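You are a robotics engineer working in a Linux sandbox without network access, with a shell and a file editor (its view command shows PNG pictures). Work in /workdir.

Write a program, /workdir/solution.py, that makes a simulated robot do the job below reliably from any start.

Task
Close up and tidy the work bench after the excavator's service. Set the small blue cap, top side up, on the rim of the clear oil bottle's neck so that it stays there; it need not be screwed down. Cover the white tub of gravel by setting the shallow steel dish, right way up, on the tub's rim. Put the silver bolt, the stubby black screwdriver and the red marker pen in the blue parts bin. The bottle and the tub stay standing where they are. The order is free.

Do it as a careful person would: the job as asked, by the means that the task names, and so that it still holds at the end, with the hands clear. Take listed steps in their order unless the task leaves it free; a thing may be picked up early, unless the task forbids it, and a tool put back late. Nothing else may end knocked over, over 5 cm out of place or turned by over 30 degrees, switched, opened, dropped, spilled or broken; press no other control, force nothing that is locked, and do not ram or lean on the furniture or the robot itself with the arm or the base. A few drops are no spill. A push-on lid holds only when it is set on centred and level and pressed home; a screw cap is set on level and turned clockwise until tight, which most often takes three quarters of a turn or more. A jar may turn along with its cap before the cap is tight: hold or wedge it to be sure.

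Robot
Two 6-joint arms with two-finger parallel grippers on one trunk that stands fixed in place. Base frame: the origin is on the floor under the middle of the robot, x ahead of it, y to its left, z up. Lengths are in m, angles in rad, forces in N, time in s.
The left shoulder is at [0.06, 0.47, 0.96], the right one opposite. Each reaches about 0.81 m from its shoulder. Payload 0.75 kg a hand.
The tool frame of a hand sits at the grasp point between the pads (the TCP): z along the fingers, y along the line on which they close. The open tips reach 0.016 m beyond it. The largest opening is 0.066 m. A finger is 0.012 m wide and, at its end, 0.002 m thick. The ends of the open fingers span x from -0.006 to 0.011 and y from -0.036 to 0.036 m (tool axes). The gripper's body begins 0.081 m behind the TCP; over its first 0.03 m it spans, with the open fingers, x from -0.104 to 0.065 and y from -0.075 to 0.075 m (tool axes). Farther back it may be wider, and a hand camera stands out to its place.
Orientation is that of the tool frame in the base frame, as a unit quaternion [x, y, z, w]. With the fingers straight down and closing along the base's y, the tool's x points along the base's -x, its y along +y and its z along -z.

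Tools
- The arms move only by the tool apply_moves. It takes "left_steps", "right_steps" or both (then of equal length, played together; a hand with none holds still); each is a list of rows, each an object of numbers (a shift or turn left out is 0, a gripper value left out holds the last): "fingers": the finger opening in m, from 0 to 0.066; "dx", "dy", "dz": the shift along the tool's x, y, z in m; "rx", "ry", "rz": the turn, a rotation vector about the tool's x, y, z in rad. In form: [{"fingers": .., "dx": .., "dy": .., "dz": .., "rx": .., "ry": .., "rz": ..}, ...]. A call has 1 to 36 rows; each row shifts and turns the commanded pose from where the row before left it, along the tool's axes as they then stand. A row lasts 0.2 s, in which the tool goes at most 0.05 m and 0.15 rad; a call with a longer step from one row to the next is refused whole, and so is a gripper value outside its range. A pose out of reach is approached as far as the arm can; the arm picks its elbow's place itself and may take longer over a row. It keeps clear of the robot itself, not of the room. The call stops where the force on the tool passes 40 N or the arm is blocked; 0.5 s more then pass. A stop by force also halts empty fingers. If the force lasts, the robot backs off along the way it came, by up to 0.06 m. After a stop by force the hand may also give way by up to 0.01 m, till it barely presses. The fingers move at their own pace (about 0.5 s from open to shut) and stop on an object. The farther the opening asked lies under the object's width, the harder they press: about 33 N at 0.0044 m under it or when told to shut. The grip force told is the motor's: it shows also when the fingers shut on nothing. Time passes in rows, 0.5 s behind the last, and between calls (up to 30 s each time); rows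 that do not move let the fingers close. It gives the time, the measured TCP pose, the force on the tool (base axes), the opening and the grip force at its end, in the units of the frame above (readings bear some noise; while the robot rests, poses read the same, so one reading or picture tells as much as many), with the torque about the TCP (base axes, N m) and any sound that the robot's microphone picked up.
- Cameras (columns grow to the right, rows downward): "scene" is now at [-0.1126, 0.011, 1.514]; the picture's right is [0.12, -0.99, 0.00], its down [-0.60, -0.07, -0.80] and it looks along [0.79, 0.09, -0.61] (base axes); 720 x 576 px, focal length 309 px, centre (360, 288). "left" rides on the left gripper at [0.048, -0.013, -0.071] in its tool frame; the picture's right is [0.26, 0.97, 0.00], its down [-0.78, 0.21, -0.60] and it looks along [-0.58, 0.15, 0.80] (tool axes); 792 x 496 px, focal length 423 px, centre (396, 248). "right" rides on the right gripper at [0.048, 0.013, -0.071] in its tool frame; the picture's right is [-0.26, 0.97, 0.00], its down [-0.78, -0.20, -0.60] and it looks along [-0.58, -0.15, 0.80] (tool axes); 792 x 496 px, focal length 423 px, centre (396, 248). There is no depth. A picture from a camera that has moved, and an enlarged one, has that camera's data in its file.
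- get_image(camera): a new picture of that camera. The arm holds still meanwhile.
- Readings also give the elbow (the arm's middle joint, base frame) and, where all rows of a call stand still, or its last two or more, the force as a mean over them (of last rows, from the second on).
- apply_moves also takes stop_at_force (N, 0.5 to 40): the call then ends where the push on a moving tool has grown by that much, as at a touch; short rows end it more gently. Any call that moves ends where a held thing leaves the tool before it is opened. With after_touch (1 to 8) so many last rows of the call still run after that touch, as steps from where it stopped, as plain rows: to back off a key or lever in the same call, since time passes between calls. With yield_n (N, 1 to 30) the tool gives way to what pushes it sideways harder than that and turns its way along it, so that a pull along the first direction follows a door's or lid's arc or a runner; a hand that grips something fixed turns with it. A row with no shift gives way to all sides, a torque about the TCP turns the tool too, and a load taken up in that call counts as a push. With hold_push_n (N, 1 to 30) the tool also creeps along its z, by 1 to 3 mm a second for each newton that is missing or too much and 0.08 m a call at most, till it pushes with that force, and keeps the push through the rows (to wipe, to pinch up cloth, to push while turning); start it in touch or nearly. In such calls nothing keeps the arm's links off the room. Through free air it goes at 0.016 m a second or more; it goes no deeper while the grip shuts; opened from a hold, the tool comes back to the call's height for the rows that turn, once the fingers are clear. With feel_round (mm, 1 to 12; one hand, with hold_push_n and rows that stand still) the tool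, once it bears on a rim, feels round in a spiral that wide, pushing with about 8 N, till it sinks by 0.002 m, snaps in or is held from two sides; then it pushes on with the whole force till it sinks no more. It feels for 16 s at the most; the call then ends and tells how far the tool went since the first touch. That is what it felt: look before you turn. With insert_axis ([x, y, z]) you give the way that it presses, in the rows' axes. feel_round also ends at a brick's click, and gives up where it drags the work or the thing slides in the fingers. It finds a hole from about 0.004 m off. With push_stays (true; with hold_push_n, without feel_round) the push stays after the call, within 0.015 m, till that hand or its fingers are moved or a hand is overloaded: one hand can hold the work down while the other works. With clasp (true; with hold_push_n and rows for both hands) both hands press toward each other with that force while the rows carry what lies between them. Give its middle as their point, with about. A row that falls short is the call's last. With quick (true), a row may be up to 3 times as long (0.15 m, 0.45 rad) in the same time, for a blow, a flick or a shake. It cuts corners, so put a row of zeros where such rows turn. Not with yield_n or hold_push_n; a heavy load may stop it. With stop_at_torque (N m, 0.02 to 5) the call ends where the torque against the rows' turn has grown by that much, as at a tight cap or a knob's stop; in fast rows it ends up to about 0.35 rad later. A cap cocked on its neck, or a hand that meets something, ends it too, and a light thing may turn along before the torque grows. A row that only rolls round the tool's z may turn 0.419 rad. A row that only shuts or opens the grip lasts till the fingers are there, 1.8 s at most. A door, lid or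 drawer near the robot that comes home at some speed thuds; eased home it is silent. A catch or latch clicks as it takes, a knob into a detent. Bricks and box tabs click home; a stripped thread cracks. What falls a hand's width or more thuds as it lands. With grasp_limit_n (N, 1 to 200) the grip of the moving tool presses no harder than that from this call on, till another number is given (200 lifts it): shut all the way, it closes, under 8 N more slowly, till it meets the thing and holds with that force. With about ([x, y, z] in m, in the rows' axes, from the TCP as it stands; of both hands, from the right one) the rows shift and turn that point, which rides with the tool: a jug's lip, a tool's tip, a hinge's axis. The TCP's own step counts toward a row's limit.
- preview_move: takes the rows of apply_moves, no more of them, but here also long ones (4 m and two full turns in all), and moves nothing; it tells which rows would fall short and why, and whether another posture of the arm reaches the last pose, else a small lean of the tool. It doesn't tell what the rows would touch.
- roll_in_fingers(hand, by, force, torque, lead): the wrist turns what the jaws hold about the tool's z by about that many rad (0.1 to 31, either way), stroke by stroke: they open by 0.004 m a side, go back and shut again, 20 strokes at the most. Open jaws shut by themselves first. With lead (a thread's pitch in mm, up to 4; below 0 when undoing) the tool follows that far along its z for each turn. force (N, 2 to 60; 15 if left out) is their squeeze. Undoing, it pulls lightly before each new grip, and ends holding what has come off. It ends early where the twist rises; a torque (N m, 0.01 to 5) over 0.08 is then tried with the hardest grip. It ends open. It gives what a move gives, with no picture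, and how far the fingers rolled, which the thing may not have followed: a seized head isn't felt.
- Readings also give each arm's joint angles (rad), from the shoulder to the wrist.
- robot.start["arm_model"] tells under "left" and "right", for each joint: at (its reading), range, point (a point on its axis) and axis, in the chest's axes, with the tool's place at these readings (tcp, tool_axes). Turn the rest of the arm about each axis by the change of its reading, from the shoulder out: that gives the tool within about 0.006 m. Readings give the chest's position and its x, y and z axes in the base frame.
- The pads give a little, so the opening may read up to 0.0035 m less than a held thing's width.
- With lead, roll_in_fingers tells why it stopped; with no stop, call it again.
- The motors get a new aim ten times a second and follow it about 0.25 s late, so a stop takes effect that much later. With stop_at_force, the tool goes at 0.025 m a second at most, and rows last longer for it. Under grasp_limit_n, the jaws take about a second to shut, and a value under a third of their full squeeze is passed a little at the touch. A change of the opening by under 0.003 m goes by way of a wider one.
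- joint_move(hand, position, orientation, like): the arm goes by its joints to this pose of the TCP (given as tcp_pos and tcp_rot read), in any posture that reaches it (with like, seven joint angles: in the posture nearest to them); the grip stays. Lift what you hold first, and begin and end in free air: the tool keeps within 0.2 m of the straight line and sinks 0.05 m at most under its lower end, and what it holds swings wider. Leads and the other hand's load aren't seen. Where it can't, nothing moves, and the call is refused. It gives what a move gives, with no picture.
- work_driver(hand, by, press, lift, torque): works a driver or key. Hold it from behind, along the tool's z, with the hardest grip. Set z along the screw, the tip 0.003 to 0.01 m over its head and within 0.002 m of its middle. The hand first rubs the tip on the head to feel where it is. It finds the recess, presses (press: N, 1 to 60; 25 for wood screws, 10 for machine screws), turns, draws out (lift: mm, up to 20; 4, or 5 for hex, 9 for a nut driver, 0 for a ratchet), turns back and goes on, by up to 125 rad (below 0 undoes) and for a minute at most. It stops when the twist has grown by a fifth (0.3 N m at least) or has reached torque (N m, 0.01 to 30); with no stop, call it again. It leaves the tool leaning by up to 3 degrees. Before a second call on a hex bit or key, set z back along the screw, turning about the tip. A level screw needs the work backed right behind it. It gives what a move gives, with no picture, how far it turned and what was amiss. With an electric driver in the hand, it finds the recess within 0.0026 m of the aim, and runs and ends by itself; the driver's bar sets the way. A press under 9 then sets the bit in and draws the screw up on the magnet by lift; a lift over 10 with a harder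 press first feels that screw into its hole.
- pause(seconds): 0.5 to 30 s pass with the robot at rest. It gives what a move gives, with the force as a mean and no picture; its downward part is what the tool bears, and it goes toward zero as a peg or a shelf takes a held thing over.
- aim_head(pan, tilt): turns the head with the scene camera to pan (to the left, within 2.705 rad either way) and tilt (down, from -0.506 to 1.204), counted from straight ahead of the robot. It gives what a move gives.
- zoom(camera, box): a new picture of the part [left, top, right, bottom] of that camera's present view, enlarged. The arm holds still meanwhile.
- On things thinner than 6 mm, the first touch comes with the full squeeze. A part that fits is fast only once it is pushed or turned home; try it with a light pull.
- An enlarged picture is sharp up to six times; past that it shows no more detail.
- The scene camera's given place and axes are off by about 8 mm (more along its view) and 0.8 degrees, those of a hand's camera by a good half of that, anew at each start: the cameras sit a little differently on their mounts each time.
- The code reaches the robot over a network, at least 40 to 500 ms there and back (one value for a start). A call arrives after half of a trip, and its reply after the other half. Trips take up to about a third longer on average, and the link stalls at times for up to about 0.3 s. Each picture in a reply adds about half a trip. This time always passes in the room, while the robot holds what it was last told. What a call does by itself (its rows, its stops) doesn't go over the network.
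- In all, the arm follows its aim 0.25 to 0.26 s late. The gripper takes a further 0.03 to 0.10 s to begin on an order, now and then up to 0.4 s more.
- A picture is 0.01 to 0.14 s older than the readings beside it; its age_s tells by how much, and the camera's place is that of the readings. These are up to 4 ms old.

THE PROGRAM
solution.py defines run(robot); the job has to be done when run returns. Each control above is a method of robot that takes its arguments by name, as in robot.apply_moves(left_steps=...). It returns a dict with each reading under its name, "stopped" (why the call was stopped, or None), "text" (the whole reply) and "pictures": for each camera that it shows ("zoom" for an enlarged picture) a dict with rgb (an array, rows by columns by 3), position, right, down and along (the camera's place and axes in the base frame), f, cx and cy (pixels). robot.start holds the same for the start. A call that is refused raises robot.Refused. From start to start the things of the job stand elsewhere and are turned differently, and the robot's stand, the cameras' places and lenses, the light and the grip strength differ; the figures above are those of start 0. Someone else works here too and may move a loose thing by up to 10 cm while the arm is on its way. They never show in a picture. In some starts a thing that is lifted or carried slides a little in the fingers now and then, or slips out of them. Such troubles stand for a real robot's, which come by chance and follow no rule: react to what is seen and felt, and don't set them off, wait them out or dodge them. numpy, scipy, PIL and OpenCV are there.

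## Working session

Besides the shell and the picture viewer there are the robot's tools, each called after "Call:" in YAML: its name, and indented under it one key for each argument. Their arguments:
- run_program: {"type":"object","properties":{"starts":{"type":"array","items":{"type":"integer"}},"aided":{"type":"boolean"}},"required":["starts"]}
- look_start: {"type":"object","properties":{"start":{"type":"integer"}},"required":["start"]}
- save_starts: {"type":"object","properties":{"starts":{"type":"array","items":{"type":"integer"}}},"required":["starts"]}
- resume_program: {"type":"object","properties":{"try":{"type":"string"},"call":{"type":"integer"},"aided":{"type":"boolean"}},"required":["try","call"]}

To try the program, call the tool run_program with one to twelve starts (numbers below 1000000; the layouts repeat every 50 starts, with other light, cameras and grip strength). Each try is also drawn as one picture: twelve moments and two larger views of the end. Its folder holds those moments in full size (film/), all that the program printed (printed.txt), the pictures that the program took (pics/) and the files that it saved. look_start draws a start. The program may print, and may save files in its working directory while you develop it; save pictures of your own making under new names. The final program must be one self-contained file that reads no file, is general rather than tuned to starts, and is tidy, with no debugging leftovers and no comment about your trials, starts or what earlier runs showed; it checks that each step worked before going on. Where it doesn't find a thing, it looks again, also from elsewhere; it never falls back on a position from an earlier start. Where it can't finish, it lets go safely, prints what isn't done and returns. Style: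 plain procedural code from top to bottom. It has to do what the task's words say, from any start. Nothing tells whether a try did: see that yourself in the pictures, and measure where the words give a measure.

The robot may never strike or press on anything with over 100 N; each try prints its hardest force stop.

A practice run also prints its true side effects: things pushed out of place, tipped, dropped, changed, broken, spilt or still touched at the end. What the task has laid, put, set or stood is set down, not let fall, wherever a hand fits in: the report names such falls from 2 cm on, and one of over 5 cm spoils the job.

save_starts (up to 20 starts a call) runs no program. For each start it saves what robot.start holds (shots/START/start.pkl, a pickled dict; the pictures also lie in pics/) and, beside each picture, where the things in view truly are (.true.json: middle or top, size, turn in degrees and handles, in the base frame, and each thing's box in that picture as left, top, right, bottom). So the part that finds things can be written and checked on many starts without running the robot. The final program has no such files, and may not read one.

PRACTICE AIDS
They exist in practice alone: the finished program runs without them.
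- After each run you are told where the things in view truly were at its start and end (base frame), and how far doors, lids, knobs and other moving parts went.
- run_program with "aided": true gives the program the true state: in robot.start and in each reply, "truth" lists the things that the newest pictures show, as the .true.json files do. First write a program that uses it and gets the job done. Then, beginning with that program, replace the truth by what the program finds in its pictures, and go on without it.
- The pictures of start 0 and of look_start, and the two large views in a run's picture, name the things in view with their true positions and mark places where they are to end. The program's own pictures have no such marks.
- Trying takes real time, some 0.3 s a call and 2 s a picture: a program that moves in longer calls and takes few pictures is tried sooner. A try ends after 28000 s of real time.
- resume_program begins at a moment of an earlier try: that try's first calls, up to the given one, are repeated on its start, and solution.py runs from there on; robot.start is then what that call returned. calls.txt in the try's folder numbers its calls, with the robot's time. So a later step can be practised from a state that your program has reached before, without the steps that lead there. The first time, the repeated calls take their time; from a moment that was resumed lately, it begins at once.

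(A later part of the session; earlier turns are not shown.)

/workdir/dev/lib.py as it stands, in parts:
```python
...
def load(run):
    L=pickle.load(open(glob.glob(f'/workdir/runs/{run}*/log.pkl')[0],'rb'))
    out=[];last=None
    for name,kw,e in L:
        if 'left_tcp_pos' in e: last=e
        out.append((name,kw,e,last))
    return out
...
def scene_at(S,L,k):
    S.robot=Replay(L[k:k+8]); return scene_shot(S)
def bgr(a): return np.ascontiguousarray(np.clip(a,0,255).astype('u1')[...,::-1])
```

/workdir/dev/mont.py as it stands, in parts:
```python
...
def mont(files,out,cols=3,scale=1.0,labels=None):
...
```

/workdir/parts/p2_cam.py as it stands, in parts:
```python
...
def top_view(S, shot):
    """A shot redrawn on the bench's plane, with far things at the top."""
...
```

View /workdir/view/m.png

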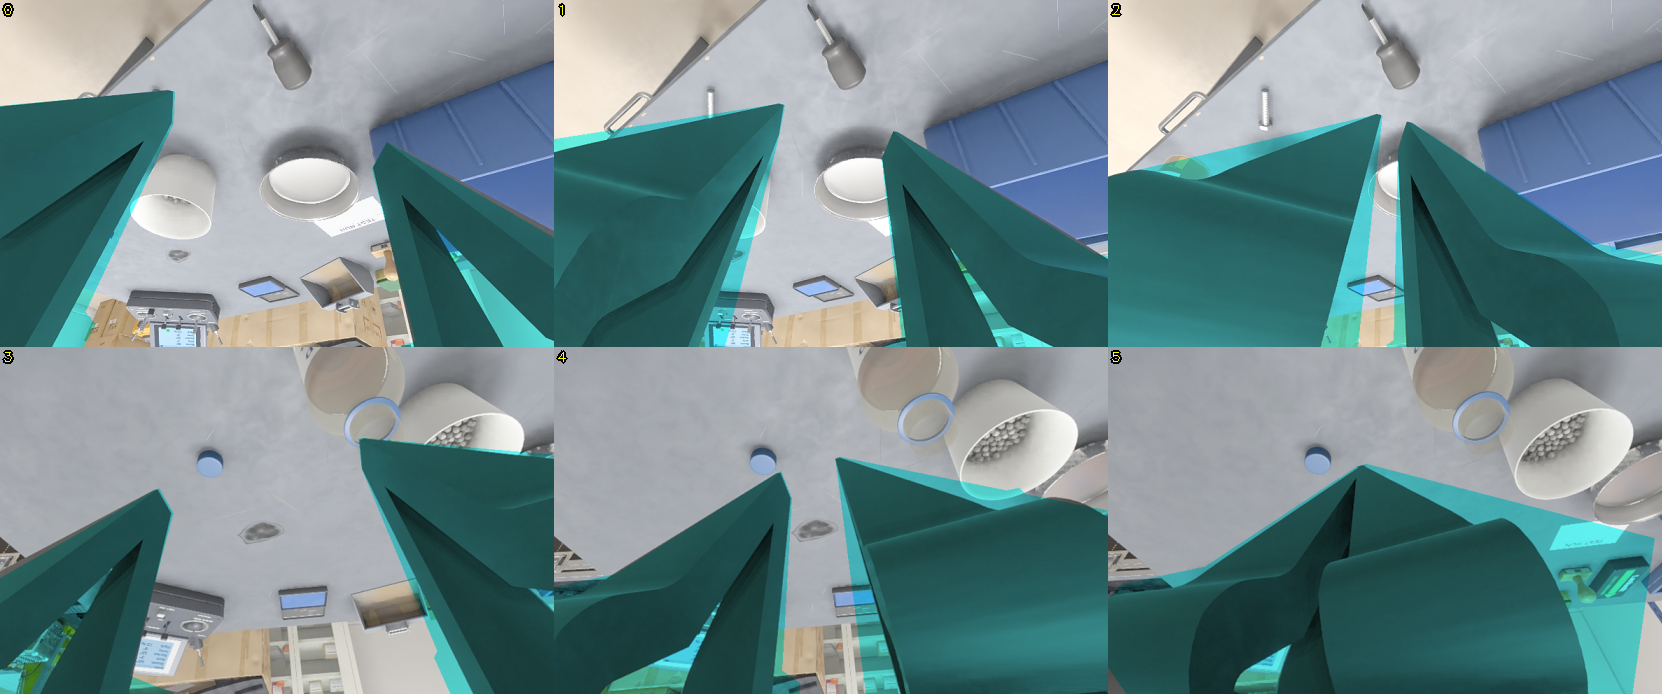

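```bash
cd /workdir; ls; ls parts dev runs; wc -l parts/*.py; cat parts/p0_head.py parts/p1_arm.py
```

```text
dev
parts
pics
runs
shots
solution.py
start0
view
dev:
base.py
dbg.py
e2.py
e3.py
e4.py
kin.py
lib.py
mont.py
reg.py

parts:
p0_head.py
p1_arm.py
p2_cam.py

runs:
003_start0
004_start0
005_start1
006_start2
   18 parts/p0_head.py
  210 parts/p1_arm.py
  254 parts/p2_cam.py
  482 total
"""Close up and tidy the work bench: cap on the bottle, dish on the tub, small parts in the bin."""
import itertools
from types import SimpleNamespace

import cv2
import numpy as np
from scipy.optimize import least_squares
from scipy.spatial.transform import Rotation

HANDS = ("left", "right")
BENCH_Z = 0.9
UP = np.array([0.0, 0.0, 1.0])


class Trouble(Exception):
    """A step that did not work and has to be tried anew."""


# ---------------------------------------------------------------- geometry

def turn(axis, angle):
    """Rotation matrices about the x, y or z axis (0, 1 or 2)."""
    c, s = np.cos(angle), np.sin(angle)
    i, j = (axis + 1) % 3, (axis + 2) % 3
    m = np.zeros(np.shape(c) + (3, 3))
    m[..., axis, axis] = 1
    m[..., i, i], m[..., i, j], m[..., j, i], m[..., j, j] = c, -s, s, c
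    return m


def rotation(vector):
    return Rotation.from_rotvec(vector).as_matrix()


def rotation_vector(matrix):
    return Rotation.from_matrix(matrix).as_rotvec()


def frame(position, axes):
    """Poses as 4 x 4 matrices."""
    position, axes = np.asarray(position, float), np.asarray(axes, float)
    pose = np.zeros(np.broadcast_shapes(position.shape[:-1], axes.shape[:-2]) + (4, 4))
    pose[..., :3, :3], pose[..., :3, 3], pose[..., 3, 3] = axes, position, 1
    return pose


def shifted(pose, offset):
    return frame(pose[..., :3, 3] + offset, pose[..., :3, :3])


def carry(pose, points):
    """Points given in a pose's axes, in the base frame."""
    return points @ np.swapaxes(pose[..., :3, :3], -1, -2) + pose[..., None, :3, 3]


def length(vectors):
    return np.linalg.norm(vectors, axis=-1)


def unit(vectors):
    return vectors / np.maximum(length(vectors), 1e-9)[..., None]


def heading(angle):
    return np.stack([np.cos(angle), np.sin(angle), np.zeros(np.shape(angle))], -1)


def grid(*values):
    """All combinations of the values, one flat array for each argument."""
    return [a.ravel() for a in np.meshgrid(*values, indexing="ij")]


# ---------------------------------------------------------------- the arms

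SHOULDER = {"left": np.array([0.06, 0.47, 0.96]), "right": np.array([0.06, -0.47, 0.96])}
JOINT_SIGN = {"left": np.array([-1, 1, 1, -1, 1, -1]), "right": np.ones(6)}
UPPER_ARM, FOREARM, WRIST = np.array([0.06, 0.0, 0.3]), 0.3, 0.2
JOINT_LOW = np.array([-1.5, -1.2, 0.42, -1.9, 0.25, -2.95])
JOINT_HIGH = np.array([1.5, 1.12, 2.5, 1.9, 2.15, 2.95])
OPEN = 0.066


def link_frames(hand, q):
    """Poses of upper arm, forearm, wrist housing and tool."""
    q = np.asarray(q)
    upper = turn(2, q[..., 0]) @ turn(1, q[..., 1])
    elbow = SHOULDER[hand] + upper @ UPPER_ARM
    fore = upper @ turn(1, q[..., 2] - np.pi / 2)
    wrist = elbow + fore[..., 0] * FOREARM
    housing = fore @ turn(0, q[..., 3])
    tool = housing @ turn(1, q[..., 4]) @ turn(0, q[..., 5]) @ turn(1, np.pi / 2)
    return (frame(SHOULDER[hand], upper), frame(elbow, fore), frame(wrist, housing),
            frame(wrist + tool[..., 2] * WRIST, tool))


def tool_at(hand, q):
    return link_frames(hand, q)[3]


def joints_for(hand, pose):
    """Joint angles for tool poses, elbow up; NaN where the arm does not get there."""
    axes = pose[..., :3, :3]
    wrist = pose[..., :3, 3] - axes[..., 2] * WRIST - SHOULDER[hand]
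    upper, bend = length(UPPER_ARM), np.arctan2(UPPER_ARM[0], UPPER_ARM[2])
    cosine = (length(wrist) ** 2 - upper ** 2 - FOREARM ** 2) / (2 * upper * FOREARM)
    elbow = np.arccos(np.clip(cosine, -1, 1))
    rise = (np.arctan2(wrist[..., 2], length(wrist[..., :2]))
            + np.arctan2(FOREARM * np.sin(elbow), upper + FOREARM * np.cos(elbow)))
    waist = np.arctan2(wrist[..., 1], wrist[..., 0])
    fore = turn(2, waist) @ turn(1, elbow - rise)
    m = np.swapaxes(fore, -1, -2) @ axes @ turn(1, -np.pi / 2)
    q = np.stack([waist, np.pi / 2 - bend - rise, elbow + bend,
                  np.arctan2(m[..., 1, 0], -m[..., 2, 0]),
                  np.arccos(np.clip(m[..., 0, 0], -1, 1)),
                  np.arctan2(m[..., 0, 1], m[..., 0, 2])], -1)
    return np.where(((q > JOINT_LOW) & (q < JOINT_HIGH)).all(-1)[..., None], q, np.nan)


def bearing(hand, point):
    """Direction of a point as seen from the shoulder."""
    away = np.asarray(point)[..., :2] - SHOULDER[hand][:2]
    return np.arctan2(away[..., 1], away[..., 0])


def pointing(direction, lean, roll):
    """Tool axes: fingers down, leaning out toward a direction, rolled about themselves."""
    return turn(2, direction) @ turn(1, np.pi - lean) @ turn(2, roll)


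def weight_torques(hand, q):
    """Rough torque of the arm's own weight on each joint, in N m."""
    _, fore, housing, tool = link_frames(hand, q)
    elbow, wrist, tcp = ((f[:3, 3] - SHOULDER[hand]) @ heading(q[0]) for f in (fore, housing, tool))
    grip = (wrist + tcp) / 2
    return np.array([0, 7.8 * elbow + 4.3 * wrist + 8.8 * grip,
                     3.9 * wrist + 8.8 * grip - 12.7 * elbow, 0, 8.8 * (grip - wrist), 0])


def joint_errors(S, hand, q, calibration=None):
    """How far the joints truly lie from their readings."""
    numbers = (S.calibration if calibration is None else calibration)[ARM_PART[hand]]
    return numbers[:6] + numbers[12:18] * weight_torques(hand, q)


def read_joints(S, hand):
    return np.delete(S.reply[hand + "_joint angles"], 2) * JOINT_SIGN[hand]


def true_joints(S, hand):
    q = read_joints(S, hand)
    return q + joint_errors(S, hand, q)


def true_tool(S, hand):
    return tool_at(hand, true_joints(S, hand))


def finger_gap(S, hand):
    return S.reply[hand + "_finger_gap"]


def trailing(hand, q):
    """Reading minus aim of each joint after a move up and after a move down its scale."""
    shoulder = 0.006 * max(weight_torques(hand, q)[1], 1.5)
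    return (-np.array([0.003, 0.002, 0.010, 0.003, 0.003, 0.003]),
            np.array([0.003, shoulder, 0.008, 0.003, 0.007, 0.003]))


def tool_rows(hand, aims, pace):
    """Rows of apply_moves that take the tool through these joint angles."""
    aims = np.array(aims)
    poses = tool_at(hand, aims)
    steps = np.linalg.inv(poses[:-1]) @ poses[1:]
    effort = np.maximum(length(steps[:, :3, 3]) / 0.044, length(rotation_vector(steps[:, :3, :3])) / 0.13)
    effort = np.r_[0, np.cumsum(effort / pace + 1e-6)]
    marks = np.linspace(0, effort[-1], int(effort[-1]) + 2)
    poses = tool_at(hand, np.stack([np.interp(marks, effort, joint) for joint in aims.T], -1))
    steps = np.linalg.inv(poses[:-1]) @ poses[1:]
    rows = np.c_[steps[:, :3, 3], rotation_vector(steps[:, :3, :3])]
    return [dict(zip(("dx", "dy", "dz", "rx", "ry", "rz"), map(float, row))) for row in rows]


def send(S, hand, rows, **options):
    for first in range(0, len(rows), 36):
        S.reply = S.robot.apply_moves(**{hand + "_steps": rows[first:first + 36]}, **options)
        if S.reply["stopped"]:
            break
    return S.reply["stopped"]


def follow(S, hand, waypoints, pace=1.0, **options):
    """Move through true joint angles, aiming ahead by what each joint will trail."""
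    here, lag = read_joints(S, hand), S.lag[hand].copy()
    aims = [here - lag]
    for q in waypoints:
        q = q - joint_errors(S, hand, q)
        lag = np.where(np.abs(q - here) < 0.002, lag, np.where(q > here, *trailing(hand, q)))
        parts = int(np.abs(q - here).max() / 0.05) + 1
        for share in np.linspace(0, 1, parts + 1)[1:]:
            aims.append(here + share * (q - here) - lag)
        here = q
    stopped = send(S, hand, tool_rows(hand, aims, pace) + [{"dx": 0.0}], **options)
    here = read_joints(S, hand)
    S.lag[hand] = np.clip(here - aims[-1], *trailing(hand, here))
    if stopped:
        S.lag[hand] = np.mean(trailing(hand, here), 0)
    return stopped


def miss(S, hand, q):
    """Distance of the fingertips and the gripper's body from where these joints put them."""
    points = np.array([[0, 0, 0.01], [0.03, 0, 0], [0, 0.03, -0.03]])
    return length(carry(true_tool(S, hand), points) - carry(tool_at(hand, q), points)).max()


def settle(S, hand, q, tolerance=0.0012, tries=5):
    for _ in range(tries):
        if miss(S, hand, q) < tolerance:
            break
        follow(S, hand, [q], pace=0.5)
    return miss(S, hand, q)


def set_fingers(S, hand, opening, **options):
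    send(S, hand, [{"fingers": float(opening)}] + [{"dx": 0.0}] * 2, **options)
    return finger_gap(S, hand)
```

```bash
cd /workdir; cat parts/p2_cam.py; cat dev/dbg.py dev/e4.py dev/lib.py dev/mont.py
```

```text
# ---------------------------------------------------------------- cameras and their calibration

MOUNT = {"left": frame([0.048, -0.0127, -0.071], rotation([-0.5436, -0.4189, 1.2644])),
         "right": frame([0.048, 0.0127, -0.071], rotation([-0.4482, -0.5828, 1.7590]))}
# The calibration holds shift and turn of the scene camera, then for each arm the offsets
# of its joints, shift and turn of its camera, and how its joints give under load.
ARM_PART = {"left": slice(6, 24), "right": slice(24, 42)}
CALIBRATION_SPREAD = np.array([0.008] * 3 + [0.014] * 3 + 2 * (
    [0.01, 0.01, 0.015, 0.04, 0.04, 0.05] + [0.004] * 3 + [0.007] * 3 + [0.001, 0.001, 0.002, 0.001, 0.01, 0.001]))
FINGER_CORNER = np.array([0.0083, 0.001, 0.016])
FINGER = np.array([[-0.002, 0, 0.016], [0.0083, 0, 0.016], [-0.002, 0.002, 0.016], [0.0083, 0.002, 0.016],
                   [-0.030, 0, -0.05], [0.027, 0, -0.036], [-0.030, 0.028, -0.05], [0.027, 0.026, -0.036],
                   [0.029, 0, -0.056], [0.029, 0.03, -0.056]])
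CELL = 0.001
MAP_CORNER, MAP_SHAPE = np.array([0.95, 0.85]), (780, 1700)


def camera_of(picture):
    axes = np.stack([picture["right"], picture["down"], picture["along"]], 1)
    return SimpleNamespace(pose=frame(picture["position"], Rotation.from_matrix(axes).as_matrix()),
                           f=picture["f"], centre=np.array([picture["cx"], picture["cy"]]) - 0.5)


def project(camera, points):
    local = (points - camera.pose[:3, 3]) @ camera.pose[:3, :3]
    return camera.centre + camera.f * local[..., :2] / np.maximum(local[..., 2:], 0.005)


def on_level(camera, pixels, height=BENCH_Z):
    """Where the rays of these pixels meet a level plane."""
    rays = (np.asarray(pixels) - camera.centre) / camera.f @ camera.pose[:3, :2].T + camera.pose[:3, 2]
    return camera.pose[:3, 3] + rays * (height - camera.pose[2, 3]) / np.minimum(rays[..., 2:], -1e-3)


def mount_of(hand, calibration):
    numbers = calibration[ARM_PART[hand]]
    return frame(MOUNT[hand][:3, 3] + numbers[6:9], rotation(numbers[9:12]) @ MOUNT[hand][:3, :3])


def true_camera(S, shot, calibration=None):
    """The camera of a shot, corrected by the calibration."""
    calibration = S.calibration if calibration is None else calibration
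    pose = shot.given.pose
    if shot.hand is None:
        pose = frame(pose[:3, 3] + calibration[:3], rotation(calibration[3:6]) @ pose[:3, :3])
    else:
        true = tool_at(shot.hand, shot.q + joint_errors(S, shot.hand, shot.q, calibration))
        pose = true @ shot.rest @ mount_of(shot.hand, calibration)
    return SimpleNamespace(pose=pose, f=shot.given.f, centre=shot.given.centre)


def scene_shot(S, around=None):
    """Enlarged scene pictures joined into one: of the whole bench, or around some points."""
    scale, width, height = 4, 180, 144
    rgb, seen = np.zeros((2 * height * scale, 720 * scale, 3), np.uint8), np.zeros((2 * height * scale, 720 * scale), bool)
    corners = list(itertools.product(range(0, 720, width), (height, 2 * height)))
    if around is not None:
        pixels = project(true_camera(S, S.scene), around) / scale + [0, height]
        low, high = pixels.min(0), pixels.max(0)
        spans = []
        for a, b, size, first, last in zip(low, high, (width, height), (0, height), (720, 3 * height)):
            count = int((b - a) / size) + 1
            start = (a + b - count * size) / 2
            spans.append({int(np.clip(start + k * size, first, last - size)) for k in range(count)})
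        corners = list(itertools.product(*spans))
    for left, top in corners:
        picture = S.robot.zoom(camera="scene", box=[left, top, left + width, top + height])["pictures"]["zoom"]
        window = np.s_[(top - height) * scale:top * scale, left * scale:(left + width) * scale]
        rgb[window], seen[window] = picture["rgb"], True
    given = camera_of(picture)
    given.centre = given.centre + np.array([left, top - height]) * scale
    return SimpleNamespace(hand=None, given=given, rgb=rgb, seen=seen)


def hand_shot(S, hand):
    picture = S.robot.get_image(camera=hand)["pictures"][hand]
    given, q = camera_of(picture), read_joints(S, hand)
    rest = np.linalg.inv(tool_at(hand, q)) @ given.pose @ np.linalg.inv(MOUNT[hand])
    shot = SimpleNamespace(hand=hand, given=given, rgb=picture["rgb"], q=q, rest=rest, gap=finger_gap(S, hand))
    shot.seen = ~finger_mask(S, shot)
    return shot


def tool_camera(S, shot, calibration=None):
    """A hand's camera in the axes of its own tool."""
    pose = mount_of(shot.hand, S.calibration if calibration is None else calibration)
    return SimpleNamespace(pose=pose, f=shot.given.f, centre=shot.given.centre)


def finger_points(points, side, gap):
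    return (points + [0, gap / 2, 0]) * [1, side, 1]


def outline_mask(camera, points, shape, margin=0):
    """The pixels that a convex body covers."""
    hull = cv2.convexHull(np.clip(project(camera, points), -2e4, 2e4).astype(np.float32))
    mask = cv2.fillConvexPoly(np.zeros(shape, np.uint8), np.round(hull).astype(np.int32), 1)
    if margin:
        cv2.polylines(mask, [np.round(hull).astype(np.int32)], True, 1, 2 * margin)
    return mask > 0


def finger_mask(S, shot):
    camera = tool_camera(S, shot)
    return np.any([outline_mask(camera, finger_points(FINGER, side, shot.gap), shot.rgb.shape[:2], 4)
                   for side in (-1, 1)], 0)


def fingertip_pixels(S, shots):
    """The outer corners of the open fingertips: what stays dark in all the shots."""
    camera, gap = tool_camera(S, shots[0]), shots[0].gap
    light = blur(np.max([shot.rgb.max(2) for shot in shots], 0), 0.7)
    found = []
    for side in (-1, 1):
        tip, beyond = project(camera, finger_points(FINGER_CORNER + [[0, 0, 0], [0.002, -0.0005, 0.002]], side, gap))
        rows, columns = np.mgrid[:light.shape[0], :light.shape[1]]
        near = np.hypot(columns - tip[0], rows - tip[1]) < 90
        dark = morph(light < np.percentile(light[near], [5, 80]).mean(), cv2.MORPH_OPEN, 3)
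        labels = cv2.connectedComponents(dark.astype(np.uint8))[1]
        finger = near & dark & (labels == np.bincount(labels[near & dark]).argmax())
        pixels = np.c_[columns[finger], rows[finger]]
        ahead = pixels @ unit(beyond - tip)
        found.append(pixels[ahead > ahead.max() - 1].mean(0))
    return SimpleNamespace(shot=shots[0], pixels=np.array(found))


def cell_points(view, cells):
    """Bench points of a top view's cells (column, row)."""
    cells = np.asarray(cells, float)
    return np.concatenate([view.corner - cells[..., ::-1] * CELL, np.full(cells.shape[:-1] + (1,), BENCH_Z)], -1)


def top_view(S, shot):
    """A shot redrawn on the bench's plane, with far things at the top."""
    camera = true_camera(S, shot)
    rows, columns = np.nonzero(shot.seen[::8, ::8])
    points = on_level(camera, 8 * np.c_[columns, rows])[:, :2]
    reach = 2.2 * (camera.pose[2, 3] - BENCH_Z)
    points = np.r_[points[length(points - camera.pose[:2, 3]) < reach], [camera.pose[:2, 3]][:shot.hand is not None] or points[:1]]
    cells = np.clip((MAP_CORNER - points) / CELL, 0, MAP_SHAPE).astype(int)
    first = np.minimum(cells.min(0), np.array(MAP_SHAPE) - 16)
    size = np.maximum(cells.max(0) - first, 16)
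    view = SimpleNamespace(shot=shot, camera=camera, first=first, corner=MAP_CORNER - first * CELL)
    points = cell_points(view, np.stack(np.meshgrid(np.arange(size[1]), np.arange(size[0])), -1))
    pixels = project(camera, points).astype(np.float32)
    view.rgb = cv2.remap(shot.rgb, pixels, None, cv2.INTER_LINEAR).astype(np.float32)
    view.seen = cv2.remap(shot.seen.astype(np.uint8) * 255, pixels, None, cv2.INTER_LINEAR) == 255
    view.seen &= length(points[..., :2] - camera.pose[:2, 3]) < reach
    return view


def blur(image, sigma):
    return cv2.GaussianBlur(image.astype(np.float32), (0, 0), sigma)


def masked_blur(image, mask, sigma):
    return blur(image * mask, sigma) / np.maximum(blur(mask, sigma), 1e-3)


def morph(mask, operation, size):
    kernel = cv2.getStructuringElement(cv2.MORPH_ELLIPSE, (size, size))
    return cv2.morphologyEx(mask.astype(np.uint8), operation, kernel) > 0


def tones(rgb):
    """Brightness, blue against red and green against both, on a log scale."""
    red, green, blue = np.moveaxis(np.log(rgb + 4.0), -1, 0)
    return np.stack([(red + green + blue) / 3, blue - red, green - (red + blue) / 2], -1)


def bench_grain(view):
    """The mottling of the bare bench top in a view, and where the bench is bare."""
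    tone = tones(blur(view.rgb, 1.0))
    light = blur(tone[..., 0], 1.5)
    smooth = view.seen & (np.hypot(*np.gradient(light)) < 0.02)
    greyish = smooth & (light > np.log(55)) & (np.abs(tone[..., 1] - 0.17) < 0.28)
    if greyish.sum() < 2000:
        return np.zeros_like(light), np.zeros_like(smooth)
    bare = smooth & (np.abs(tone - np.median(tone[greyish], 0)) < [0.4, 0.08, 0.04]).all(-1)
    bare = morph(morph(bare, cv2.MORPH_ERODE, 7), cv2.MORPH_OPEN, 15)
    grain = masked_blur(tone[..., 0], bare, 1.2) - masked_blur(tone[..., 0], bare, 5)
    grain = (grain - masked_blur(grain, bare, 5)) * bare
    return grain / np.sqrt(masked_blur(grain ** 2, bare, 12) + 0.002 ** 2), bare


def draw_map(S):
    """The scene camera's picture of the bench's mottling, which hand pictures are matched to."""
    view = top_view(S, S.scene)
    grain = np.zeros(MAP_SHAPE, np.float32)
    (top, left), (rows, columns) = view.first, view.seen.shape
    grain[top:top + rows, left:left + columns] = bench_grain(view)[0]
    S.map = SimpleNamespace(grain=grain, corner=MAP_CORNER, camera=view.camera)


def match_grain(S, view, reach):
    """Patches of bench that a hand's view shares with the map: cells in the map, here and there."""
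    half, found = 22, []
    grain, bare = bench_grain(view)
    padded = np.pad(S.map.grain, reach)
    step = int(np.clip(np.sqrt(bare.sum() / 120), 10, 40))
    for row, column in zip(*grid(*(np.arange(half, size - half, step) for size in bare.shape))):
        window = np.s_[row - half:row + half + 1, column - half:column + half + 1]
        patch, weight = grain[window], bare[window].astype(np.float32)
        if weight.mean() < 0.65:
            continue
        top, left = view.first + (row - half, column - half)
        area = padded[top:top + 2 * (half + reach) + 1, left:left + 2 * (half + reach) + 1]
        energy = np.maximum(cv2.matchTemplate(area ** 2, weight, cv2.TM_CCORR), 0.4 * weight.sum())
        fit = cv2.matchTemplate(area, patch, cv2.TM_CCORR) / np.sqrt(energy * (patch ** 2).sum() + 1e-6)
        _, best, _, (i, j) = cv2.minMaxLoc(fit)
        if best > 0.4 and 0 < min(i, j) and max(i, j) < 2 * reach:
            here = np.array([left, top]) + half
            slip = np.array([i + peak_offset(*fit[j, i - 1:i + 2]), j + peak_offset(*fit[j - 1:j + 2, i])]) - reach
            found.append((here, here + slip))
    return np.array(found).reshape(-1, 2, 2)


def peak_offset(before, peak, after):
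    return (before - after) / np.minimum(2 * (before + after - 2 * peak), -1e-9)


def tie_to_map(S, shot, reach):
    """Pixels of a hand's shot and of the scene picture that show the same spots of the bench."""
    view = top_view(S, shot)
    pairs = match_grain(S, view, reach)
    if len(pairs) < 8:
        return None
    here, there = pairs[:, 0].astype(np.float32), pairs[:, 1].astype(np.float32)
    _, agree = cv2.estimateAffine2D(here, there, ransacReprojThreshold=1.0 + reach / 20, maxIters=3000)
    keep = np.flatnonzero(agree) if agree is not None else []
    if len(keep) < max(8, 0.25 * len(pairs)):
        return None
    keep = keep[np.linspace(0, len(keep) - 1, min(len(keep), 40)).astype(int)]
    return SimpleNamespace(shot=shot, pixels=project(view.camera, cell_points(S.map, here[keep])),
                           scene_pixels=project(S.map.camera, cell_points(S.map, there[keep])))


def calibration_misfit(calibration, S):
    scene = true_camera(S, S.scene, calibration)
    misfit = [calibration / CALIBRATION_SPREAD]
    for tie in S.ties:
        seen = on_level(true_camera(S, tie.shot, calibration), tie.pixels)
        misfit.append((seen - on_level(scene, tie.scene_pixels))[:, :2].ravel() / 0.002)
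    for tips in S.fingertips:
        corners = np.array([finger_points(FINGER_CORNER, side, tips.shot.gap) for side in (-1, 1)])
        misfit.append((project(tool_camera(S, tips.shot, calibration), corners) - tips.pixels).ravel())
    return np.concatenate(misfit)


def refit_calibration(S):
    S.calibration = least_squares(calibration_misfit, S.calibration, args=(S,), loss="soft_l1",
                                  x_scale=CALIBRATION_SPREAD, max_nfev=6).x


import pickle, time
class Logged:
    def __init__(s,robot):
        s._r=robot; s.start=robot.start; s.Refused=robot.Refused; s.log=[('start',{},robot.start)]; s.truth={}; s.n=0; s.pic=2
        for t in robot.start.get('truth') or []: s.truth[t['name']]=t
    def __getattr__(s,name):
        def f(**kw):
            r=getattr(s._r,name)(**kw); s.n+=1
            for t in r.get('truth') or []: s.truth[t['name']]=dict(t,call=s.n)
            s.log.append((name,kw,r))
            if r.get('stopped') or 'out of reach' in r['text']: print('   !! call',s.n,r.get('stopped'),[l for l in r['text'].split('\n') if 'reach' in l])
            return r
        return f
    def save(s):
        out=[]
        for name,kw,r in s.log:
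            e={k:v for k,v in r.items() if k!='pictures'}
            e['pictures']={c:dict(p,rgb=cv2.imencode('.png',p['rgb'])[1]) for c,p in r.get('pictures',{}).items()}
            out.append((name,kw,e))
        pickle.dump(out,open('log.pkl','wb'))
np.set_printoptions(suppress=True,linewidth=200,precision=4)
def run(robot):
    robot=Logged(robot)
    S=SimpleNamespace(robot=robot,reply=robot.start,calibration=np.zeros(42),lag={h:np.zeros(6) for h in HANDS},ties=[])
    def go(h,p,lean,roll,direction=None,tol=0.0012):
        p=np.array(p,float)
        q=joints_for(h,frame(p,pointing(bearing(h,p) if direction is None else direction,lean,roll)))
        if np.isnan(q).any(): print('no ik',h,p,lean,roll); return False
        n=robot.n; follow(S,h,[q]); m0=miss(S,h,q); m=settle(S,h,q,tol) 
        print(h,p,lean,roll,'miss %.1f -> %.1f'%(m0*1000,m*1000),robot.n-n)
        return True
    try:
        for h in HANDS: go(h,[0.3,SHOULDER[h][1],1.19],0,0,tol=0.01)
        S.reply=robot.aim_head(pan=0.0,tilt=0.77)
        S.scene=scene_shot(S); draw_map(S)
        shots=[]
        for h in HANDS:
            sg=1 if h=='left' else -1
            for p,lean,roll in (([0.33,0.42,1.17],0,0),([0.5,0.40,1.17],0.3,1.5),([0.42,0.12,1.17],0.35,0),([0.5,0.1,1.17],0.6,-1.0),([0.42,0.2,1.17],0.2,2.6),([0.42,0.25,1.17],0.2,-1.4)):
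                if go(h,np.array(p)*[1,sg,1],lean,roll*sg):
                    shot=hand_shot(S,h); shots.append(shot); t0=time.time()
                    tie=tie_to_map(S,shot,60)
                    if tie: S.ties.append(tie); refit_calibration(S)
                    print('   tie',tie and len(tie.pixels),round(time.time()-t0,2))
            go(h,[0.3,SHOULDER[h][1],1.19],0,0,tol=0.01)
        for k in range(2):
            draw_map(S); S.ties=[t for t in (tie_to_map(S,s,6) for s in shots) if t]; refit_calibration(S)
            print(len(S.ties),np.sqrt(np.mean(calibration_misfit(S.calibration,S)[42:]**2))*2)
            c=S.calibration; print(c[:3]*1000,np.degrees(c[3:6]))
            for h in HANDS: y=c[ARM_PART[h]]; print(np.degrees(y[:6]),y[6:9]*1000,np.degrees(y[9:12]),np.degrees(y[12:]))
        cam=true_camera(S,S.scene)
        h='left'; p=np.array([0.25,0.19,1.17])
        u,v=project(cam,p+[0,0,0.08])/4+[0,144]; box=[int(u-120),max(0,int(v-96)),int(u-120)+240,max(0,int(v-96))+192]
        robot.zoom(camera='scene',box=box)
        for lean,rolls,gap in ((0,np.linspace(-2.8,2.8,11),0.066),(0.7,np.linspace(2.8,-2.8,7),0.066),(0,np.linspace(-2.8,2.8,9),0.02)):
            set_fingers(S,h,gap)
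            for roll in rolls:
                if go(h,p+[0,0,0.08]-pointing(bearing(h,p),lean,0)[:,2]*-0.08,lean,roll,tol=0.01): robot.zoom(camera='scene',box=box)
        for h in HANDS:
            go(h,[0.36,0.1 if h=='left' else -0.42,1.17],0.2,0)
            for gap in (0.066,0.05,0.034,0.018,0.008,0):
                set_fingers(S,h,gap); hand_shot(S,h)
            set_fingers(S,h,OPEN)
        pickle.dump(S.calibration,open('cal.pkl','wb'))
    finally:
        robot.save()
import sys,pickle,glob,json,os,re
sys.path.insert(0,'/workdir/dev')
from mont import mont
src=''.join(open(f).read() for f in sorted(glob.glob('/workdir/parts/p*.py')))
exec(compile(src,'parts','exec'),globals())
np.set_printoptions(suppress=True,linewidth=200,precision=4)
def load(run):
    L=pickle.load(open(glob.glob(f'/workdir/runs/{run}*/log.pkl')[0],'rb'))
    out=[];last=None
    for name,kw,e in L:
        if 'left_tcp_pos' in e: last=e
        out.append((name,kw,e,last))
    return out
def rgb(p): return p['rgb'] if p['rgb'].ndim==3 else cv2.imdecode(p['rgb'],1)
class Replay:
    def __init__(s,entries): s.e=list(entries)
    def _next(s,**kw):
        e=s.e.pop(0)[2]
        return dict(e,pictures={c:dict(p,rgb=rgb(p)) for c,p in e['pictures'].items()})
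    zoom=get_image=_next
def shot_at(S,L,k):
    S.robot=Replay([L[k]]); S.reply=L[k][3]
    return hand_shot(S,L[k][1]['camera'])
def scene_at(S,L,k):
    S.robot=Replay(L[k:k+8]); return scene_shot(S)
def bgr(a): return np.ascontiguousarray(np.clip(a,0,255).astype('u1')[...,::-1])
import sys,cv2,numpy as np
def mont(files,out,cols=3,scale=1.0,labels=None):
    ims=[]
    for i,f in enumerate(files):
        im=cv2.imread(f) if isinstance(f,str) else f
        im=cv2.resize(im,None,fx=scale,fy=scale,interpolation=cv2.INTER_AREA if scale<1 else cv2.INTER_CUBIC)
        lab=labels[i] if labels else (f if isinstance(f,str) else str(i))
        im=im.copy()
        cv2.putText(im,lab[-40:],(3,14),0,0.45,(0,0,0),3);cv2.putText(im,lab[-40:],(3,14),0,0.45,(0,255,255),1)
        ims.append(im)
    h=max(i.shape[0] for i in ims);w=max(i.shape[1] for i in ims)
    rows=(len(ims)+cols-1)//cols
    M=np.zeros((rows*h,cols*w,3),np.uint8)
    for k,im in enumerate(ims):
        M[k//cols*h:k//cols*h+im.shape[0],k%cols*w:k%cols*w+im.shape[1]]=im
    cv2.imwrite(out,M)
if __name__=='__main__':
    mont(sys.argv[4:],sys.argv[1],int(sys.argv[2]),float(sys.argv[3]))
```

View /workdir/start0/pics/000_scene.png

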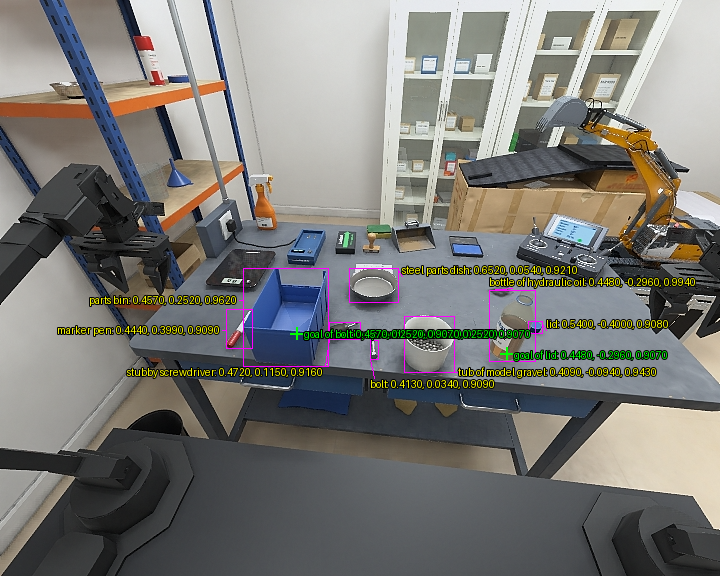

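```bash
cd /workdir; ls view | head -80; ls runs/006_start2 runs/006_start2/pics | head -100; cat shots/0/pics/*scene*.true.json | head -80
```

```text
m.png
m2.png
runs/006_start2:
cal.pkl
calls.txt
film
film.png
log.pkl
pics
printed.txt
solution.py

runs/006_start2/pics:
000_left.json
000_left.png
000_right.json
000_right.png
000_scene.json
000_scene.png
004_zoom.json
004_zoom.png
005_zoom.json
005_zoom.png
006_zoom.json
006_zoom.png
007_zoom.json
007_zoom.png
008_zoom.json
008_zoom.png
009_zoom.json
009_zoom.png
010_zoom.json
010_zoom.png
011_zoom.json
011_zoom.png
018_left.json
018_left.png
023_left.json
023_left.png
029_left.json
029_left.png
038_left.json
038_left.png
044_left.json
044_left.png
047_left.json
047_left.png
053_right.json
053_right.png
061_right.json
061_right.png
066_right.json
066_right.png
075_right.json
075_right.png
080_right.json
080_right.png
086_right.json
086_right.png
089_zoom.json
089_zoom.png
093_zoom.json
093_zoom.png
096_zoom.json
096_zoom.png
098_zoom.json
098_zoom.png
100_zoom.json
100_zoom.png
102_zoom.json
102_zoom.png
105_zoom.json
105_zoom.png
107_zoom.json
107_zoom.png
109_zoom.json
109_zoom.png
111_zoom.json
111_zoom.png
114_zoom.json
114_zoom.png
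116_zoom.json
116_zoom.png
119_zoom.json
119_zoom.png
122_zoom.json
122_zoom.png
124_zoom.json
124_zoom.png
126_zoom.json
126_zoom.png
128_zoom.json
128_zoom.png
131_zoom.json
131_zoom.png
133_zoom.json
133_zoom.png
136_zoom.json
136_zoom.png
138_zoom.json
138_zoom.png
141_zoom.json
{"time_s": 0.0, "things": [{"name": "lid", "centre": [0.54, -0.4, 0.908], "size": [0.034, 0.034, 0.016], "yaw": -90.0, "tilt": 0, "foot_top_z": [0.9, 0.916], "box": [528, 321, 542, 333]}, {"name": "bottle of hydraulic oil", "centre": [0.448, -0.296, 0.994], "size": [0.068, 0.068, 0.188], "yaw": 173.0, "tilt": 0, "foot_top_z": [0.9, 1.088], "box": [489, 290, 535, 361]}, {"name": "steel parts dish", "centre": [0.652, 0.054, 0.921], "size": [0.15, 0.146, 0.042], "yaw": -89.0, "tilt": 0, "foot_top_z": [0.9, 0.942], "box": [349, 268, 398, 302]}, {"name": "tub of model gravel", "centre": [0.409, -0.094, 0.943], "size": [0.116, 0.113, 0.085], "yaw": -33.0, "tilt": 0, "foot_top_z": [0.9, 0.985], "box": [404, 316, 454, 372]}, {"name": "marker pen", "centre": [0.444, 0.399, 0.909], "size": [0.135, 0.02, 0.018], "yaw": 176.0, "tilt": 0, "foot_top_z": [0.9, 0.918], "box": [226, 309, 252, 348]}, {"name": "parts bin", "centre": [0.457, 0.252, 0.962], "size": [0.15, 0.235, 0.125], "yaw": 91.0, "tilt": 0, "foot_top_z": [0.9, 1.025], "handles": [[0.571, 0.254, 0.965]], "box": [243, 268, 328, 366]}, {"name": "stubby screwdriver", "centre": [0.472, 0.115, 0.916], "size": [0.095, 0.036, 0.033], "yaw": -47.0, "tilt": 0, "foot_top_z": [0.9, 0.933], "handles": [[0.454, 0.134, 0.916]], "box": [329, 322, 360, 339]}, {"name": "bolt", "centre": [0.413, 0.034, 0.909], "size": [0.058, 0.02, 0.017], "yaw": 6.0, "tilt": 0, "foot_top_z": [0.9, 0.917], "box": [370, 340, 378, 359]}, {"name": "kitchen scale tare button", "centre":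 [0.634, 0.455, 0.919], "handles": [[0.634, 0.455, 0.921]], "moves": "slides", "axis": [0.0, 0.0, -1.0], "now": -0.0, "shut_open": [0.0, 0.002]}]}
```

```bash
cd /workdir; python3 - <<'E'
exec(open('dev/lib.py').read())
L=load('006')
for k,(n,kw,e,l) in enumerate(L):
    if n=='get_image': print(k,kw,l[kw['camera']+'_finger_gap'],end='; ')
S=SimpleNamespace(calibration=pickle.load(open('runs/006_start2/cal.pkl','rb')),fingertips=[],ties=[])
S.scene=scene_at(S,L,4)
v=top_view(S,S.scene)
cv2.imwrite('view/m.png',bgr(v.rgb))
mont([f'runs/006_start2/pics/{n}.png' for n in ('018_left','023_left','029_left','038_left','053_right','061_right')],'view/m2.png',2,1.0)
E
```

```text
17 {'camera': 'left'} 0.0658; 21 {'camera': 'left'} 0.0658; 26 {'camera': 'left'} 0.0658; 33 {'camera': 'left'} 0.0658; 38 {'camera': 'left'} 0.0658; 40 {'camera': 'left'} 0.0658; 45 {'camera': 'right'} 0.0657; 52 {'camera': 'right'} 0.0657; 56 {'camera': 'right'} 0.0657; 63 {'camera': 'right'} 0.0657; 67 {'camera': 'right'} 0.0657; 72 {'camera': 'right'} 0.0657; 136 {'camera': 'left'} 0.0659; 138 {'camera': 'left'} 0.05; 140 {'camera': 'left'} 0.0342; 142 {'camera': 'left'} 0.0178; 144 {'camera': 'left'} 0.0079; 146 {'camera': 'left'} 0.0; 153 {'camera': 'right'} 0.0657; 155 {'camera': 'right'} 0.05; 157 {'camera': 'right'} 0.0344; 159 {'camera': 'right'} 0.018; 161 {'camera': 'right'} 0.008; 163 {'camera': 'right'} 0.0001; 
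```

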